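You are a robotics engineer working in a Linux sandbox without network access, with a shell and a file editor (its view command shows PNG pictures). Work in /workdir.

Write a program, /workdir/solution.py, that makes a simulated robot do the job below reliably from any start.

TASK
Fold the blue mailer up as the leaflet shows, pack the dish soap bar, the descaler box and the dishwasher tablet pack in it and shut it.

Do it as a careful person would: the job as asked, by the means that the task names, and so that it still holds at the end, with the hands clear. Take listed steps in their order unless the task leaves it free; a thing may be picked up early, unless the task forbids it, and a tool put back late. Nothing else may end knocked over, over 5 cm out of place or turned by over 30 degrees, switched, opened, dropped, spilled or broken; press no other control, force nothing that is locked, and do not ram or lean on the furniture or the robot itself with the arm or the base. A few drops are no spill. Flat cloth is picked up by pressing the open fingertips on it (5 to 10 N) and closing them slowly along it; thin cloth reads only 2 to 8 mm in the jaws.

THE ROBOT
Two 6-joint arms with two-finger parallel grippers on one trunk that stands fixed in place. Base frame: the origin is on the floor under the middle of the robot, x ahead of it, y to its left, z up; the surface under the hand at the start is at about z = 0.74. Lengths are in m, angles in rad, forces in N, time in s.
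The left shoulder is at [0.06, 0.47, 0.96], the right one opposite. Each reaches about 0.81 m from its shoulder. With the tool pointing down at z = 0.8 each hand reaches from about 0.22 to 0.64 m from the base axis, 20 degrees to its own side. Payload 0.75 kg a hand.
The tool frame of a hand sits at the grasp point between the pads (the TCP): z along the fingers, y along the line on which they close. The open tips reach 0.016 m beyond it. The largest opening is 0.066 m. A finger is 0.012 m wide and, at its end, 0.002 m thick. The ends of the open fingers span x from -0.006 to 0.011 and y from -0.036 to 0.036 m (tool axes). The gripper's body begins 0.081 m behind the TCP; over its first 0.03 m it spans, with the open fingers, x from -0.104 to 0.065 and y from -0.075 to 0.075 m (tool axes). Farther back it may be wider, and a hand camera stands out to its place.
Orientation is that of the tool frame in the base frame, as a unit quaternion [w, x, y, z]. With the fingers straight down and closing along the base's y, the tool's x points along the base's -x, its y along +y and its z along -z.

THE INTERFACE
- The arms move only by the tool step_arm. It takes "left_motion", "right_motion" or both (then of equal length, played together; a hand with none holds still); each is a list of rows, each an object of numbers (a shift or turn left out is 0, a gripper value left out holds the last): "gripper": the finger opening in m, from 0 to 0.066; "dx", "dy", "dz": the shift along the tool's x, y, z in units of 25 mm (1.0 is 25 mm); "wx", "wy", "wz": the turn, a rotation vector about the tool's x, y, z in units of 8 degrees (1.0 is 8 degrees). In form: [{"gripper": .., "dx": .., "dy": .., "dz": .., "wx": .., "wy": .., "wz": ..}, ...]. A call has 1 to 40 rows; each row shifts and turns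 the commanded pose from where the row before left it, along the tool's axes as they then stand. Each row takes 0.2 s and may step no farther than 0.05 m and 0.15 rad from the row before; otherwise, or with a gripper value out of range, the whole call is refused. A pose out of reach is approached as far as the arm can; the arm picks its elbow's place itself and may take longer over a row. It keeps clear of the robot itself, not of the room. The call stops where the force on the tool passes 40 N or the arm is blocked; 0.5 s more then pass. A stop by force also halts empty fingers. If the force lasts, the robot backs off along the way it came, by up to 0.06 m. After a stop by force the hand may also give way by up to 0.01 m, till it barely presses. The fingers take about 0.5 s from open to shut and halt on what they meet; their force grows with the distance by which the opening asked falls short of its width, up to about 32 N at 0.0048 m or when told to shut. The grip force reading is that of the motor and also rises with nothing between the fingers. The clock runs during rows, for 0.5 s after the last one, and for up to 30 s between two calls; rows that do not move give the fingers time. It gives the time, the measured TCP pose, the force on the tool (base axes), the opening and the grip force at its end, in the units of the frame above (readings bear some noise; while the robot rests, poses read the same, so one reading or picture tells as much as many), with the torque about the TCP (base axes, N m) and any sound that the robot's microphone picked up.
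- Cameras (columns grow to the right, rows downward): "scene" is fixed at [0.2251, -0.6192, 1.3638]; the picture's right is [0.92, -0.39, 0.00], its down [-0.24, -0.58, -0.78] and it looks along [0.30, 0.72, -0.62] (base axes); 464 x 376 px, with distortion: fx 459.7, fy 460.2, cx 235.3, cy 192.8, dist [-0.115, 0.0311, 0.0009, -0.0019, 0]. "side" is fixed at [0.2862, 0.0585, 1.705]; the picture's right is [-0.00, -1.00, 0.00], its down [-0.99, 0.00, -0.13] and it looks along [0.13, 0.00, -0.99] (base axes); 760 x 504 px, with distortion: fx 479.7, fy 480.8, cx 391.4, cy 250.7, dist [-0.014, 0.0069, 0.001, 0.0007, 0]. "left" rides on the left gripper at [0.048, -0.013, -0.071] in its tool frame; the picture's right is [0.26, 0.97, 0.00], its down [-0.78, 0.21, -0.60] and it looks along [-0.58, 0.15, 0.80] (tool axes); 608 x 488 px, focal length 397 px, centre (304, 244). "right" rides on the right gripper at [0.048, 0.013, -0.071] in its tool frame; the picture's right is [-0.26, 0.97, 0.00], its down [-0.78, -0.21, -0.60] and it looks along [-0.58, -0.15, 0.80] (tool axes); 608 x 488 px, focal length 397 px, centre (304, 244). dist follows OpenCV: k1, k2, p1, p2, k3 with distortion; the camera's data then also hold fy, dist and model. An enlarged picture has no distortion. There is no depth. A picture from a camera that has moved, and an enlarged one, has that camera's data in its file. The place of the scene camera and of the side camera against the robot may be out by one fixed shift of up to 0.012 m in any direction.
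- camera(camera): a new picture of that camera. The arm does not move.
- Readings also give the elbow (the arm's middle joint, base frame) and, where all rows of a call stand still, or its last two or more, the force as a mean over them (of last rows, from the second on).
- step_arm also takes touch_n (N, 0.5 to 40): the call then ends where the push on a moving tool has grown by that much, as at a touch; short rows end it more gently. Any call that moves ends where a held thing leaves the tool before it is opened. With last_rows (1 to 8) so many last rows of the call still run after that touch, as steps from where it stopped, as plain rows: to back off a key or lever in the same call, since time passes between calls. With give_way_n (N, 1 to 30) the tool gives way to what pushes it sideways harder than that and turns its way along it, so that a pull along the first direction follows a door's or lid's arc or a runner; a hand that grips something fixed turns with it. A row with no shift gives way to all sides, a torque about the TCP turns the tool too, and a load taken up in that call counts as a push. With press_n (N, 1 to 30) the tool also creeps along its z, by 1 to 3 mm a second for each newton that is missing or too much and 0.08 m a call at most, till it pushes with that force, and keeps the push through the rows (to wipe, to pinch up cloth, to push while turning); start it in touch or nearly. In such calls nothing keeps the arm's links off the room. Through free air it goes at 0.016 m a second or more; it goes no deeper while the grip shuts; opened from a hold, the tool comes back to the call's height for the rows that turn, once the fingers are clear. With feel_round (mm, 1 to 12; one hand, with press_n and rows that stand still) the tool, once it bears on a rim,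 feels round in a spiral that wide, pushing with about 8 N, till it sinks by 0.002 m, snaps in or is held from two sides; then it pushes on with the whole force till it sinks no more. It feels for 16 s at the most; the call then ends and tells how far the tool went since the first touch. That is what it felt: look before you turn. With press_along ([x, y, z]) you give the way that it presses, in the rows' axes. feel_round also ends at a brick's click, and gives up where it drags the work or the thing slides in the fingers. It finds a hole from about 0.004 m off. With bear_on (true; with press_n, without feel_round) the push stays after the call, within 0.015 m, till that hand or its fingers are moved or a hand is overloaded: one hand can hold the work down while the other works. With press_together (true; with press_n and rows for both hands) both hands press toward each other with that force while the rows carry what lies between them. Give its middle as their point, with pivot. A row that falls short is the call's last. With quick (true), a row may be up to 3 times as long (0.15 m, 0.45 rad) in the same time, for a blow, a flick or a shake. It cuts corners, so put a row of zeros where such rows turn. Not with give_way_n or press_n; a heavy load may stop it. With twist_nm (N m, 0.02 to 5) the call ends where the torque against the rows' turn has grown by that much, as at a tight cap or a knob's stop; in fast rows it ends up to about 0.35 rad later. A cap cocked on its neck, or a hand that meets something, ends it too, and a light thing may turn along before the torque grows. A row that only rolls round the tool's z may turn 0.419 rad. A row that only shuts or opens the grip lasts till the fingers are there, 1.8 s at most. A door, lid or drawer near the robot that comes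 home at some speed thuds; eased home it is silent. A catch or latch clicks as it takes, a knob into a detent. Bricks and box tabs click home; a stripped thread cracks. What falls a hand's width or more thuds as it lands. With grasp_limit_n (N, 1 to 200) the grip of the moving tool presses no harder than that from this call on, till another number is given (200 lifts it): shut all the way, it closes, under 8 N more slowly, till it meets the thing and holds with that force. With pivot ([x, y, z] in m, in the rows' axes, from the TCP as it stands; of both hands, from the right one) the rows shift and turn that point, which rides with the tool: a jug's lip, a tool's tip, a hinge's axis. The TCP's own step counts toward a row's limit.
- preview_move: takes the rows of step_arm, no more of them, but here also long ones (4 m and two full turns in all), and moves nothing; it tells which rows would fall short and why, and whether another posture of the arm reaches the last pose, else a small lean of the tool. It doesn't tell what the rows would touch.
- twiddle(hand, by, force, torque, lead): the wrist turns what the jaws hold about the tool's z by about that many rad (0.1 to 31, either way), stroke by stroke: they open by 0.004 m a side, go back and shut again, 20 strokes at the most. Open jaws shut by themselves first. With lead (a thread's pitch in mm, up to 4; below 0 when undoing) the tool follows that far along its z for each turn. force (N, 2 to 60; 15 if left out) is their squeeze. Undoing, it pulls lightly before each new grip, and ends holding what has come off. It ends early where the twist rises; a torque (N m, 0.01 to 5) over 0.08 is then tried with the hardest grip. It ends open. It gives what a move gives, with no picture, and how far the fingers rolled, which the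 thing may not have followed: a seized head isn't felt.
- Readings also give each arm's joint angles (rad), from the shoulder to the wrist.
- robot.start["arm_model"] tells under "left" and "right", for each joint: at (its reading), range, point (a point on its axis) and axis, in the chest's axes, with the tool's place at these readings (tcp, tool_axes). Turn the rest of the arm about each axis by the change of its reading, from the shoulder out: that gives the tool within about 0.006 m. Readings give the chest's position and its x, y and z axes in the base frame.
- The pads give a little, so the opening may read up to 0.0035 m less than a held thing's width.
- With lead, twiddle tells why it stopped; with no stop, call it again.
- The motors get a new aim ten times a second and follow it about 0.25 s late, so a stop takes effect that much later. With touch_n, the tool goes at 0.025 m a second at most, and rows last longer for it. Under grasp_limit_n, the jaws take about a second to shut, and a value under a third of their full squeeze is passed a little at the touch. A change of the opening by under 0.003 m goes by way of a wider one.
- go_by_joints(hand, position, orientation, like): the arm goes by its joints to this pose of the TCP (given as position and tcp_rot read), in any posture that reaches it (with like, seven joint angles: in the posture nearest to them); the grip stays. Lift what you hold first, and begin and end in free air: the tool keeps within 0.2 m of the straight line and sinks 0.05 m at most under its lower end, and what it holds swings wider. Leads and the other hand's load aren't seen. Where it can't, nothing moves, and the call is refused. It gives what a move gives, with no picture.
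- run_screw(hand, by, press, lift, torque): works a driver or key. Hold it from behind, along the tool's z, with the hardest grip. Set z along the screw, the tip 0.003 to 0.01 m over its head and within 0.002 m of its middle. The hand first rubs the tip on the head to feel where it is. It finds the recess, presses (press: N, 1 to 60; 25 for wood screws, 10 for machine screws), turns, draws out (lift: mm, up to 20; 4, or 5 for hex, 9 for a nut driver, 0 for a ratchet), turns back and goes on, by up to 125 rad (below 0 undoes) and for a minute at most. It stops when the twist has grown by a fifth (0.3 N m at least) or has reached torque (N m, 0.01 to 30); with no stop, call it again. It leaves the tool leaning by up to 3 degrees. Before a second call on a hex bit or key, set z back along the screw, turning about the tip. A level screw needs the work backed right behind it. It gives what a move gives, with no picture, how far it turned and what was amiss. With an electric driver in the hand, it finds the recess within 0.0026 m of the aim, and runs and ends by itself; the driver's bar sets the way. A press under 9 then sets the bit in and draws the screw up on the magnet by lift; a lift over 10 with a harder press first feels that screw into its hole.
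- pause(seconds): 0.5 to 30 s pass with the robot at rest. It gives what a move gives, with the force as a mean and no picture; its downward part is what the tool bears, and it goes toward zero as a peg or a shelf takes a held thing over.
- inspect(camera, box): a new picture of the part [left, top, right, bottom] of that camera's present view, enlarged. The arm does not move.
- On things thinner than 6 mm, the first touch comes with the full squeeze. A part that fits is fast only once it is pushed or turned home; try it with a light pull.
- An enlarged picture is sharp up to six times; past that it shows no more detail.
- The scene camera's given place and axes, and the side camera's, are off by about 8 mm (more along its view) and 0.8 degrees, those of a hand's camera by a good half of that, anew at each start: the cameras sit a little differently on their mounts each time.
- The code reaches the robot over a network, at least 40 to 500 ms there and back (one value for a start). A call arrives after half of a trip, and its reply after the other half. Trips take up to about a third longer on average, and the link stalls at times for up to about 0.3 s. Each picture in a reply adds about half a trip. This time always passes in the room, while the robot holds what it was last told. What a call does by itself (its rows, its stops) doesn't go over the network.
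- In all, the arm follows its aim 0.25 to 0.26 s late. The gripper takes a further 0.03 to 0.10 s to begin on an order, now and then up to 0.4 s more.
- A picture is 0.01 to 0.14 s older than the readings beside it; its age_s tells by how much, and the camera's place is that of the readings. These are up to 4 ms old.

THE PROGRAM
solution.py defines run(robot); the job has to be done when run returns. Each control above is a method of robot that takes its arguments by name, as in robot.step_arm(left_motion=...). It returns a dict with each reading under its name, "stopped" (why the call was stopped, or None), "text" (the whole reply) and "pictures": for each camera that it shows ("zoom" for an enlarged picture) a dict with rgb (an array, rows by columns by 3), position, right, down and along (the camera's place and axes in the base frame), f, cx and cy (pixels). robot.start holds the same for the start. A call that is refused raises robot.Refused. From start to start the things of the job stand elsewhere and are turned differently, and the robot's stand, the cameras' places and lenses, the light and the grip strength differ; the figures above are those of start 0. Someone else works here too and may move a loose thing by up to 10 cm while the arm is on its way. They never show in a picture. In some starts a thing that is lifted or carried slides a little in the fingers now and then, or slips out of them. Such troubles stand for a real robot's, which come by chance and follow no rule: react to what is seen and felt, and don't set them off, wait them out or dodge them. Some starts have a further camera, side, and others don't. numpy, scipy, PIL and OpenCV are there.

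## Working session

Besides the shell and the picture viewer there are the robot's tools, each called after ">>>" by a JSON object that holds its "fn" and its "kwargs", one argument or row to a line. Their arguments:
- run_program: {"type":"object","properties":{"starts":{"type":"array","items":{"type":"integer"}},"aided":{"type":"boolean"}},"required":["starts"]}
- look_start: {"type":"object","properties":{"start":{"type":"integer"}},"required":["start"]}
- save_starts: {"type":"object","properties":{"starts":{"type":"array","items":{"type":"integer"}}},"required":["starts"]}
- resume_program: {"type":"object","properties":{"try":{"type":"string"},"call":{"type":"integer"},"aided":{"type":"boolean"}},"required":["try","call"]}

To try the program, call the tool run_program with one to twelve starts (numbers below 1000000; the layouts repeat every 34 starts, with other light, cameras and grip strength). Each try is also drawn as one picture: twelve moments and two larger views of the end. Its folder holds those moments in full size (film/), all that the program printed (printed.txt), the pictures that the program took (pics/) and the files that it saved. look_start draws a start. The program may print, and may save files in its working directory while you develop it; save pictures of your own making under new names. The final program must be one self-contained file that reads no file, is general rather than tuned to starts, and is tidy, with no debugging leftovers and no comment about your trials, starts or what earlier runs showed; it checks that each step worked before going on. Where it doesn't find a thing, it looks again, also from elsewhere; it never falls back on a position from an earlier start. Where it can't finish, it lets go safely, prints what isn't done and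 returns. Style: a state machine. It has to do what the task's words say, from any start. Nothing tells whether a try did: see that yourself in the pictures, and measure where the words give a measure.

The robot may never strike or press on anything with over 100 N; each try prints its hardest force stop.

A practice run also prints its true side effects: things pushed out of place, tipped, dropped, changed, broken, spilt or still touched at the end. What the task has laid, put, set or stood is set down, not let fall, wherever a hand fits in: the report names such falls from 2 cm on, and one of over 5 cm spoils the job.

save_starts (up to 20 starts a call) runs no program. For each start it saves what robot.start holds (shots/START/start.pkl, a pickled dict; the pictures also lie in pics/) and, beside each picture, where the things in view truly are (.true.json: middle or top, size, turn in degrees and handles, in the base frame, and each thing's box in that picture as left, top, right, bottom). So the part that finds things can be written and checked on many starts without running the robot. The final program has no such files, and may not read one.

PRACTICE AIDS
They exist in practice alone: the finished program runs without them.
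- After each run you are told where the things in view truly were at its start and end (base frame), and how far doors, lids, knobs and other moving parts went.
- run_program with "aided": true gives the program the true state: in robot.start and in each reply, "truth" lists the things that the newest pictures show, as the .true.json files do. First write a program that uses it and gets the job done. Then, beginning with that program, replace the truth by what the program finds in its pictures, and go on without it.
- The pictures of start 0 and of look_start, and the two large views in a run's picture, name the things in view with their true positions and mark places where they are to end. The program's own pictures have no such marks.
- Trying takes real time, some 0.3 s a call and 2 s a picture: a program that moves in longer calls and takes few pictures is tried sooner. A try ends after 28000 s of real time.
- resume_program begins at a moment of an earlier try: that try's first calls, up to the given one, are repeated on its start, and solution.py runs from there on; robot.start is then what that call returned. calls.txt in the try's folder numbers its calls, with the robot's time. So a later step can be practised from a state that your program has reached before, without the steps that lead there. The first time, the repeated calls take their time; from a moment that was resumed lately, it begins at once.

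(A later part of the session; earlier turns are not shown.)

```bash
cd /workdir; ls; ls dev tools; wc -l dev/*.py tools/*.py
```

```text
dev
pics
runs
shots
solution.py
start0
tmp
tools
dev:
arm.py
base.py
e1.py
e10.py
e11.py
e12.py
e13.py
e14.py
e15.py
e16.py
e17.py
e18.py
e19.py
e2.py
e20.py
e21.py
e22.py
e23.py
e24.py
e25.py
e3.py
e4.py
e5.py
e6.py
e7.py
e8.py
e9.py
kin.py
model.py
second.py
shape.py
x.py

tools:
des.py
dry.py
ev.py
geo.py
lg.py
lib.py
mk.py
mont.py
ov.py
plot.py
show.py
   123 dev/arm.py
    47 dev/base.py
    15 dev/e1.py
    17 dev/e10.py
     9 dev/e11.py
    10 dev/e12.py
    53 dev/e13.py
    17 dev/e14.py
    43 dev/e15.py
    66 dev/e16.py
    61 dev/e17.py
    62 dev/e18.py
    14 dev/e19.py
     9 dev/e2.py
    61 dev/e20.py
    33 dev/e21.py
    62 dev/e22.py
    91 dev/e23.py
    97 dev/e24.py
   103 dev/e25.py
    11 dev/e3.py
    20 dev/e4.py
    17 dev/e5.py
    20 dev/e6.py
    19 dev/e7.py
    22 dev/e8.py
    20 dev/e9.py
    27 dev/kin.py
    83 dev/model.py
    10 dev/second.py
    16 dev/shape.py
   202 dev/x.py
    28 tools/des.py
    52 tools/dry.py
    18 tools/ev.py
    21 tools/geo.py
     8 tools/lg.py
    16 tools/lib.py
    11 tools/mk.py
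    14 tools/mont.py
    16 tools/ov.py
     9 tools/plot.py
     8 tools/show.py
  1661 total
```

```bash
cd /workdir; cat dev/base.py dev/kin.py dev/model.py
```

```text
import numpy as np, cv2, json, pickle, time
from scipy.spatial.transform import Rotation as Rot
HANDS=("left","right")
def unit(v):
    v=np.asarray(v,float); return v/np.linalg.norm(v)
def rotv(w): return Rot.from_rotvec(w).as_matrix()
def logr(R): return Rot.from_matrix(R).as_rotvec()
def pose(R,p):
    T=np.eye(4); T[:3,:3]=R; T[:3,3]=p; return T
def inv(T): return pose(T[:3,:3].T,-T[:3,:3].T@T[:3,3])
def read_pose(r,h):
    q=r[h+"_tcp_rot"]; return pose(Rot.from_quat([q[1],q[2],q[3],q[0]]).as_matrix(),r[h+"_position"])
def frame(z,x):
    z=unit(z); x=np.asarray(x,float); x=unit(x-z*(x@z)); return np.stack([x,np.cross(z,x),z],1)
def blend(A,B,s): return pose(A[:3,:3]@rotv(s*logr(A[:3,:3].T@B[:3,:3])),A[:3,3]+s*(B[:3,3]-A[:3,3]))
def line(A,B,step=0.03,turn=0.13):
    n=int(np.ceil(max(np.linalg.norm(B[:3,3]-A[:3,3])/step,np.linalg.norm(logr(A[:3,:3].T@B[:3,:3]))/turn,1)))
    return [blend(A,B,(i+1)/n) for i in range(n)]
class Raw:
    def __init__(s,robot):
        s.robot=robot; s.r=robot.start; s.cmd={h:read_pose(s.r,h) for h in HANDS}; s.log=[]
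    def play(s,paths,grip={},**kw):
        n=max(len(p) for p in paths.values()); rows={}
        for h,p in paths.items():
            p=list(p)+[p[-1]]*(n-len(p)); out=[]; A=s.cmd[h]
            for B in p:
                D=inv(A)@B; d=D[:3,3]/0.025; w=logr(D[:3,:3])/np.radians(8)
                out.append(dict(zip(("dx","dy","dz","wx","wy","wz"),map(float,[*d,*w])))); A=B
            if h in grip: out[0]["gripper"]=grip[h]
            rows[h+"_motion"]=out; s.cmd[h]=A
        for i in range(0,n,40):
            s.r=s.robot.step_arm(**{k:v[i:i+40] for k,v in rows.items()},**kw)
            if s.r["stopped"]: print("STOP",s.r["stopped"]); break
        s.log.append(dict(cmd=dict(s.cmd),r={k:v for k,v in s.r.items() if k!="pictures"}))
        return s.r
    def go(s,step=0.04,grip={},opts={},**t):
        return s.play({h:line(s.cmd[h],T,step) for h,T in t.items()},grip,**opts)
    def pic(s,cam,box=None):
        r=s.robot.camera(camera=cam) if box is None else s.robot.inspect(camera=cam,box=box)
        p=r["pictures"][cam if box is None else "zoom"]
        s.log.append(dict(cam=cam,pic=p,cmd=dict(s.cmd),r={k:v for k,v in s.r.items() if k!="pictures"},truth=r.get("truth")))
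        return p
    def save(s): pickle.dump(s.log,open("log.pkl","wb"))
def boxof(c,P,half):
    P=np.asarray(P)-c["position"]; z=P@c["along"]; u=P@c["right"]/z*c["f"]+c["cx"]; v=P@c["down"]/z*c["f"]+c["cy"]; k=half/z*c["f"]
    a=c["rgb"].shape[1]/c["rgb"].shape[0]
    return [int(u-k*a),int(v-k),int(u+k*a),int(v+k)]
class Kin:
    """Forward and inverse kinematics of one arm, from the model that the robot gives."""
    USED=[0,1,3,4,5,6]
    def __init__(s,start,hand):
        m=start["arm_model"][hand]; C=np.array(start["chest axes"],float).T; c=np.array(start["chest position"],float)
        pick=lambda k: np.array(m[k],float)[s.USED]
        s.at,s.range=pick("at"),pick("range")
        s.point=pick("point")@C.T+c; s.axis=pick("axis")@C.T; s.axis/=np.linalg.norm(s.axis,axis=1)[:,None]
        s.tool=pose(Rot.from_matrix(C@np.array(m["tool_axes"]).T).as_matrix(),C@m["tcp"]+c)
        s.K=np.array([[[0,-z,y],[z,0,-x],[-y,x,0]] for x,y,z in s.axis]); s.KK=s.K@s.K
    def chain(s,q):
        d=(q-s.at)[:,None,None]; Rs=np.eye(3)+np.sin(d)*s.K+(1-np.cos(d))*s.KK
        R,p=np.eye(3),np.zeros(3); pts=[]; axs=[]
        for Ri,c,a in zip(Rs,s.point,s.axis):
            pts.append(R@c+p); axs.append(R@a); p=p+R@(c-Ri@c); R=R@Ri
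        return pose(R,p)@s.tool,np.array(pts),np.array(axs)
    def fk(s,q): return s.chain(q)[0]
    def jac(s,q):
        T,pts,axs=s.chain(q); return T,np.vstack([np.cross(axs,T[:3,3]-pts).T,axs.T])
    def ik(s,T,q,n=30):
        q=np.array(q,float)
        for _ in range(n):
            A,J=s.jac(q); e=np.r_[T[:3,3]-A[:3,3],logr(T[:3,:3]@A[:3,:3].T)]
            if np.abs(e).max()<2e-5: break
            d=np.linalg.solve(J.T@J+1e-5*np.eye(6),J.T@e); q=q+d*min(1,0.4/np.abs(d).max())
        return q,np.abs(e).max()
    def margin(s,q): return min((q-s.range[:,0]).min(),(s.range[:,1]-q).min())
THICK=0.0028
def mirrored(pts): return pts+[(x,-y) for x,y in pts[::-1]]
def panel_table():
    """name: parent, outline and a point and the axis of its crease, in mm on the flat blank (x to the lid, y to the left)."""
    t={"base":(None,mirrored([(-45.55,83.3),(45.55,83.3)]),(0,0),(1,0)),
       "front":("base",mirrored([(-97,2),(-101,8.5),(-107.8,11.3),(-107.8,79.9),(-45.55,79.9)]),(-45.55,0),(0,1)),
       "back":("base",mirrored([(45.55,79.9),(108.4,79.9)]),(45.55,0),(0,-1)),
       "lid":("back",mirrored([(108.4,72.3),(196,72.3)]),(108.4,0),(0,-1)),
       "tuck":("lid",mirrored([(196,67.2),(230,67.2),(239,65.5),(246.3,60.6),(251,53.5),(252.7,45)]),(196,0),(0,-1))}
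    ear=[(49,79.9),(49,116.6),(53.2,121),(90.3,121),(104.9,96),(106,79.9)]
    for n,k in (("left",1),("right",-1)):
        for name,parent,pts,y in (
            ("outer","base",[(-45.5,83.3),(-46.7,89.5),(-46.7,146.3),(46.7,146.3),(46.7,89.5),(45.5,83.3)],83.3),
            ("top",n+" outer",[(-42.4,146.3),(-42.3,153.15),(42.3,153.15),(42.4,146.3)],146.3),
            ("inner",n+" top",[(-42.3,153.15),(-39.2,213.9),(39.2,213.9),(42.3,153.15)],153.15),
            ("back ear","back",ear,79.9),("front ear","front",[(-x,y) for x,y in ear[::-1]],79.9),
            ("wing","lid",[(111.7,72.3),(112.8,81),(117.2,92.8),(124.9,104),(136.5,116.2),(148.5,125.6),(170.2,125.6),(189.6,72.3)],72.3)):
            t[n+" "+name]=(parent,[(a,k*b) for a,b in pts[::k]],(0,k*y),(k,0))
    return t
PANELS=panel_table(); NAMES=list(PANELS); HINGES=NAMES[1:]
def panel_poses(angles):
    """Pose of each panel (flat-blank coordinates to mailer frame, whose origin is in the base's mid plane); angles in degrees."""
    out={"base":np.eye(4)}
    for n in HINGES:
        parent,_,c,a=PANELS[n]; c=np.array([*c,0])/1000; R=rotv(np.array([*a,0])*np.radians(angles.get(n,0)))
        out[n]=out[parent]@pose(R,c-R@c)
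    return out
def apply(T,P): return np.asarray(P)@T[:3,:3].T+T[:3,3]
def rim_samples(step=0.003):
    """Points on the cut edges: panel, place and outward normal."""
    polys={n:np.float32(PANELS[n][1]) for n in NAMES}; out=[]
    for n,p in polys.items():
        for a,b in zip(p,np.roll(p,-1,0)):
            L=np.linalg.norm(b-a); d=(b-a)/L; nrm=np.array([-d[1],d[0]]); k=max(1,int(L/1000/step))
            for u in (np.arange(k)+0.5)/k:
                q=a+u*(b-a); o=q+0.8*nrm
                if not any(cv2.pointPolygonTest(v,tuple(map(float,o)),False)>=0 for v in polys.values()) and not (abs(q[0])<12 and abs(q[1])>213):
                    out.append((NAMES.index(n),*q/1000,*nrm))
    for k in (1,-1):
        for x in np.arange(-9,10,3.0):
            out+=[(0,x/1000,k*0.074,0,k),(0,x/1000,k*0.0794,0,-k)]
        out+=[(0,e*0.011,k*0.0767,-e,0) for e in (1,-1)]
    return np.array(out)
RIM=rim_samples()
class Cam:
    def __init__(s,pic):
        s.rgb=pic["rgb"]; s.T=pose(Rot.from_matrix(np.stack([pic["right"],pic["down"],pic["along"]],1)).as_matrix(),pic["position"])
        s.f=np.array([pic["f"],pic.get("fy",pic["f"])]); s.c=np.array([pic["cx"],pic["cy"]])-0.5; s.dist=pic.get("dist")
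    def project(s,P,T=None):
        T=s.T if T is None else T; Q=(np.asarray(P)-T[:3,3])@T[:3,:3]; z=np.maximum(Q[...,2:],1e-3); n=Q[...,:2]/z
        if s.dist is not None:
            k1,k2,p1,p2,k3=s.dist; x,y=n[...,0],n[...,1]; r=np.minimum(x*x+y*y,1.2); g=1+r*(k1+r*(k2+r*k3))
            n=np.stack([x*g+2*p1*x*y+p2*(r+2*x*x),y*g+p1*(r+2*y*y)+2*p2*x*y],-1)
        return n*s.f+s.c
def sample(img,uv):
    uv=np.float32(uv); sh=uv.shape[:-1]; uv=uv.reshape(sh[0],-1,2)
    return cv2.remap(img,uv[...,0],uv[...,1],cv2.INTER_LINEAR,borderValue=0).reshape(*sh,*img.shape[2:])
def nudge(T,d): return pose(rotv(d[3:])@T[:3,:3],T[:3,3]+d[:3])
def fit_flat(cam,M,T=None,reaches=(40,25,12,6,4,3,3),keep=None):
    """Camera pose from the outline of the flat blank at M."""
    T=cam.T if T is None else T; T0=T; im=cam.rgb.astype("f4"); blue=cv2.GaussianBlur(im[...,2]-0.6*im[...,0],(0,0),0.7)
    isblue=cv2.GaussianBlur(((im[...,2]-im[...,0])>0.2*im[...,2]+8).astype("f4"),(0,0),0.7); warm=cv2.GaussianBlur((im[...,0]-im[...,2]>12).astype("f4"),(0,0),0.7)
    rim=RIM if keep is None else RIM[np.isin(RIM[:,0],[NAMES.index(n) for n in keep])]
    P=apply(M,np.c_[rim[:,1:3],np.full(len(rim),THICK/2)]); N=np.c_[rim[:,3:5],np.zeros(len(rim))]@M[:3,:3].T; D=np.cross(N,M[:3,2])
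    h,w=blue.shape
    for reach in reaches:
        uv=cam.project(P,T); t=cam.project(P+1e-4*D,T)-uv; n=np.c_[-t[:,1],t[:,0]]; n/=np.linalg.norm(n,axis=1)[:,None]+1e-12
        n*=np.sign(((cam.project(P+1e-4*N,T)-uv)*n).sum(1))[:,None]
        ks=np.arange(-reach-2,reach+2.1,0.5); G=uv[:,None]+ks[None,:,None]*n[:,None]
        pr=sample(blue,G); g=pr[:,:-4]-pr[:,4:]; C=G[:,2:-2]
        ok=(sample(isblue,C-2.5*n[:,None])>0.5)&(np.maximum(sample(warm,C+3*n[:,None]),sample(warm,C+6*n[:,None]))>0.5)
        sc=np.where(ok,g,0)*(1-0.5*np.abs(ks[2:-2])/(reach+1)); i=np.clip(sc.argmax(1),1,g.shape[1]-2); j=np.arange(len(i))
        a,b,c=g[j,i-1],g[j,i],g[j,i+1]; off=ks[2:-2][i]+0.5*np.clip(0.5*(a-c)/np.minimum(a-2*b+c,-1e-3),-1,1)
        use=(sc.max(1)>10)&(uv[:,0]>3)&(uv[:,0]<w-4)&(uv[:,1]>3)&(uv[:,1]<h-4)
        if use.sum()<15: return T0,0,9
        E=(uv+off[:,None]*n)[use]; Pu=P[use]; nu=n[use]
        for _ in range(4):
            f=lambda A:((cam.project(Pu,A)-E)*nu).sum(1)
            r=f(T); J=np.stack([(f(nudge(T,1e-5*e))-r)/1e-5 for e in np.eye(6)],1); sg=max(reach/5,0.6); W=1/(1+(r/sg)**2)/sg**2
            Pr=np.diag(1/np.r_[[0.01]*3,[0.06]*3]**2); d0=np.r_[T[:3,3]-T0[:3,3],logr(T[:3,:3]@T0[:3,:3].T)]
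            T=nudge(T,-np.linalg.solve(J.T@(J*W[:,None])+Pr,J.T@(W*r)+Pr@d0))
    return T,int((np.abs(r)<1).sum()),float(np.median(np.abs(r)))
def flat_pose(x,y,yaw): return pose(rotv([0,0,yaw]),[x,y,0.74+THICK/2])
```

```bash
cd /workdir; cat dev/arm.py dev/shape.py
```

```text
LAG=np.radians([0.25,0.27,0.24,0.12,0.15,0.3]); SAG=np.radians([0,1.0,0.98,3.5,0.7,0])
STIFF=np.array([45,265,227,12,60,12.])
class Arm:
    """One arm: what it reads, where it truly is and what it was last told."""
    def __init__(s,start,hand):
        s.hand=hand; s.kin=Kin(start,hand); s.off=np.zeros(6); s.gain=np.zeros(6); s.mount=np.eye(4); s.mid=np.radians([50,25,110,0,45,0])
        s.read(start); s.resync()
    def read(s,r):
        s.q,_=s.kin.ik(read_pose(r,s.hand),np.array(r[s.hand+"_joint angles"])[Kin.USED])
        s.force=np.array(r[s.hand+"_force"]); s.opening=r[s.hand+"_opening"]
    def resync(s): s.qc=s.q.copy(); s.qd=s.q.copy(); s.side=np.zeros(6); s.trim=np.zeros(6); s.load=np.zeros(3)
    def real(s,q): return q+s.off+s.gain*(q-s.mid)
    def at(s,q): return s.kin.fk(s.real(q))
    @property
    def T(s): return s.at(s.q)
    @property
    def aim(s): return s.at(s.qd)
    def solve(s,T,q):
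        r,e=s.kin.ik(T,s.real(q)); return (r-s.off+s.gain*s.mid)/(1+s.gain),e
    def joints(s,path):
        q=s.qd; out=[]
        for T in path:
            q,e=s.solve(T,q)
            if e>1e-3 or s.kin.margin(q)<0.03: raise RuntimeError(f"{s.hand} out of reach {np.round(T[:3,3],3)} {np.degrees(q).round()}")
            out.append(q)
        return out
    def order(s,q):
        T,pts,axs=s.kin.chain(q); lever=lambda p:np.cross(axs,p-pts)
        weight=0.6*lever(pts[2])[:,2]*(np.arange(6)<2)+1.12*lever(pts[4])[:,2]*(np.arange(6)<3)+lever(apply(T,[-0.05,0,-0.12]))[:,2]
        give=SAG*weight+lever(T[:3,3])@s.load/STIFF
        return q+give+s.side*(LAG+0.41*np.abs(SAG*weight)*(np.arange(6)<3))+s.trim
    def rows(s,qs,load=None):
        out=[]; f0=s.load; f1=f0 if load is None else np.asarray(load,float); A=s.kin.fk(s.qc)
        for i,q in enumerate(qs):
            s.side=np.clip(s.side+(q-s.qd)/0.002,-1,1); s.qd=q; s.load=f0+(f1-f0)*(i+1)/len(qs)
            s.qc=s.order(q)
            B=s.kin.fk(s.qc); D=inv(A)@B; A=B
            out.append(dict(zip(("dx","dy","dz","wx","wy","wz"),map(float,[*D[:3,3]/0.025,*logr(D[:3,:3])/np.radians(8)]))))
        return out
def dense(qs,arm,step,turn):
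    out=[]; a=arm.qd
    for b in qs:
        n=max(1,int(np.ceil(np.abs(b-a).max()/0.22)))
        while True:
            part=[a+(b-a)*i/n for i in range(n+1)]; Ts=[arm.kin.fk(q) for q in part]; Ds=[inv(A)@B for A,B in zip(Ts,Ts[1:])]
            over=max(max(np.linalg.norm(D[:3,3])/step,np.linalg.norm(logr(D[:3,:3]))/turn) for D in Ds)
            if over<=1.02: break
            n=max(n+1,int(n*over))
        out+=part[1:]; a=b
    return out
class Body:
    def __init__(s,robot):
        s.robot=robot; s.r=robot.start; s.arm={h:Arm(robot.start,h) for h in HANDS}; s.log=[]
    def take(s,r):
        s.r=r
        for a in s.arm.values(): a.read(r)
        for k in r:
            if "sound" in k or "hear" in k: print("SOUND",k,r[k])
    def run(s,qs,grip={},load={},step=0.03,turn=0.11,**kw):
        qs={h:dense(v,s.arm[h],step,turn) for h,v in qs.items()}; n=max(map(len,qs.values())); rows={}
        n=max([n]+[int(np.linalg.norm(np.subtract(f,s.arm[h].load))/5)+1 for h,f in load.items()])
        for h,v in qs.items():
            rows[h+"_motion"]=s.arm[h].rows(v+[v[-1]]*(n-len(v)),load.get(h))
            if isinstance(grip.get(h),tuple):
                last,end=grip[h]
                for row,g in zip(rows[h+"_motion"],np.linspace(last,end,len(v)+1)[1:]):
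                    if g==end or (abs(g-last)>=0.0032 and abs(g-end)>=0.0032): row["gripper"]=last=float(g)
            elif h in grip: rows[h+"_motion"][0]["gripper"]=grip[h]
        for i in range(0,n,40):
            s.take(s.robot.step_arm(**{k:v[i:i+40] for k,v in rows.items()},**kw))
            if s.r["stopped"]:
                print("STOP",s.r["stopped"])
                for a in s.arm.values(): a.resync()
                if "held thing" in s.r["stopped"]: break
                raise RuntimeError("stopped")
        s.log.append(dict(q={h:(a.q,a.qd,a.qc) for h,a in s.arm.items()},r={k:v for k,v in s.r.items() if k!="pictures"}))
    def move(s,paths,step=0.02,**kw):
        qs={}
        for h,p in paths.items():
            a=s.arm[h]; A=a.aim; full=[]
            for B in (p if isinstance(p,list) else [p]): full+=line(A,B,step,0.1); A=B
            qs[h]=a.joints(full)
        s.run(qs,**kw)
    def swing(s,targets,**kw):
        qs={}
        for h,T in targets.items():
            a=s.arm[h]; qs[h]=[best_joints(a,T)]
        s.run(qs,**kw)
    def anchor(s,h,q):
        a=s.arm[h]; a.resync(); qc=a.order(q); T=a.kin.fk(qc); x,y,z,w=Rot.from_matrix(T[:3,:3]).as_quat()
        s.take(s.robot.go_by_joints(hand=h,position=list(map(float,T[:3,3])),orientation=[w,x,y,z],like=list(map(float,np.insert(qc,2,0)))))
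        a.qc=qc; a.qd=q.copy()
    def learn(s,*hands):
        for h in hands:
            a=s.arm[h]; a.trim=a.trim+np.where(np.abs(a.side)>0.9,0.5*(a.qd-a.q),0)
    def settle(s,*hands,n=2,tol=0.001):
        for _ in range(n):
            todo=[h for h in hands if np.linalg.norm(s.arm[h].T[:3,3]-s.arm[h].aim[:3,3])>tol]
            if not todo: break
            for h in todo:
                a=s.arm[h]; e=a.qd-a.q; s.learn(h); a.side=np.where(np.abs(e)>0.001,np.sign(e),0)
            s.run({h:[s.arm[h].qd] for h in todo})
    def pic(s,cam,box=None,label=""):
        r=s.robot.camera(camera=cam) if box is None else s.robot.inspect(camera=cam,box=box)
        p=r["pictures"][cam if box is None else "zoom"]
        s.log.append(dict(cam=cam,pic=p,label=label,T={h:a.T for h,a in s.arm.items()},q={h:(a.q,a.qd,a.qc) for h,a in s.arm.items()},g={h:a.opening for h,a in s.arm.items()},truth=r.get("truth")))
        return p
    def save(s): pickle.dump(s.log,open("log.pkl","wb"))
def best_joints(a,T):
    best=None
    for roll in (0,1.3,-1.3):
        for spin in (0,2,-2):
            q,e=a.solve(T,np.array([0.9,0.4,1.8,roll,0.9,spin]))
            if q[4]<0: q=q+[0,0,0,np.pi,-2*q[4],np.pi]
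            q[[3,5]]=(q[[3,5]]+np.pi)%(2*np.pi)-np.pi; q,e=a.solve(T,q)
            if e<1e-3 and a.kin.margin(q)>0.03: return q
    raise RuntimeError(f"{a.hand} cannot reach {np.round(T[:3,3],3)} {np.degrees(q).round()}")
TIP=np.array([0.0035,0,0.016])
def tool(tip,z,x,dy=0.0):
    """Tool pose with the fingertip (dy to the side, for an open hand) at tip; mm."""
    R=frame(z,x); return pose(R,np.asarray(tip,float)/1000-R@(TIP+[0,dy/1000,0]))
def sd(a): return np.sin(np.radians(a))
def cd(a): return np.cos(np.radians(a))
def block(x,y,z,step=8):
    g=[np.linspace(a,b,int(abs(b-a)/step)+2) for a,b in (x,y,z)]; P=np.stack(np.meshgrid(*g,indexing="ij"),-1); m=np.ones(P.shape[:3],bool); m[1:-1,1:-1,1:-1]=False
    return P[m]
def finger_points():
    out=[]
    for z in np.r_[16,13,10,np.arange(6,-82,-5.0)]:
        x0=np.interp(z,[-81,-66,-58,16],[-22,-29,-28,-1.5]); x1=np.interp(z,[-81,-62,-52,-36,16],[16,27,27,17,8.5])
        y0=np.interp(z,[-81,16],[6,0]); y1=np.interp(z,[-81,-42,16],[27,24,1.8])
        out+=[(x,y,z) for x in np.linspace(x0,x1,5) for y in (y0,y1)]
    return np.array(out)
FINGER=finger_points()
TRUNK=np.vstack([block((-25,15),(-75,75),(-110,-81)),block((15,30),(-45,45),(-110,-81)),block((-104,-55),(-22,22),(-145,-83)),block((-55,-25),(-18,18),(-135,-105)),block((-32,28),(-30,30),(-230,-110),12)])
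def hand_points(hand,opening):
    """Points on the gripper's surface, in the tool frame."""
    f=FINGER+[0,500*opening,0]; y=13 if hand=="right" else -13
    return np.vstack([f,f*[1,-1,1],TRUNK,block((42,65),(y-12,y+12),(-90,-65))])/1000
```

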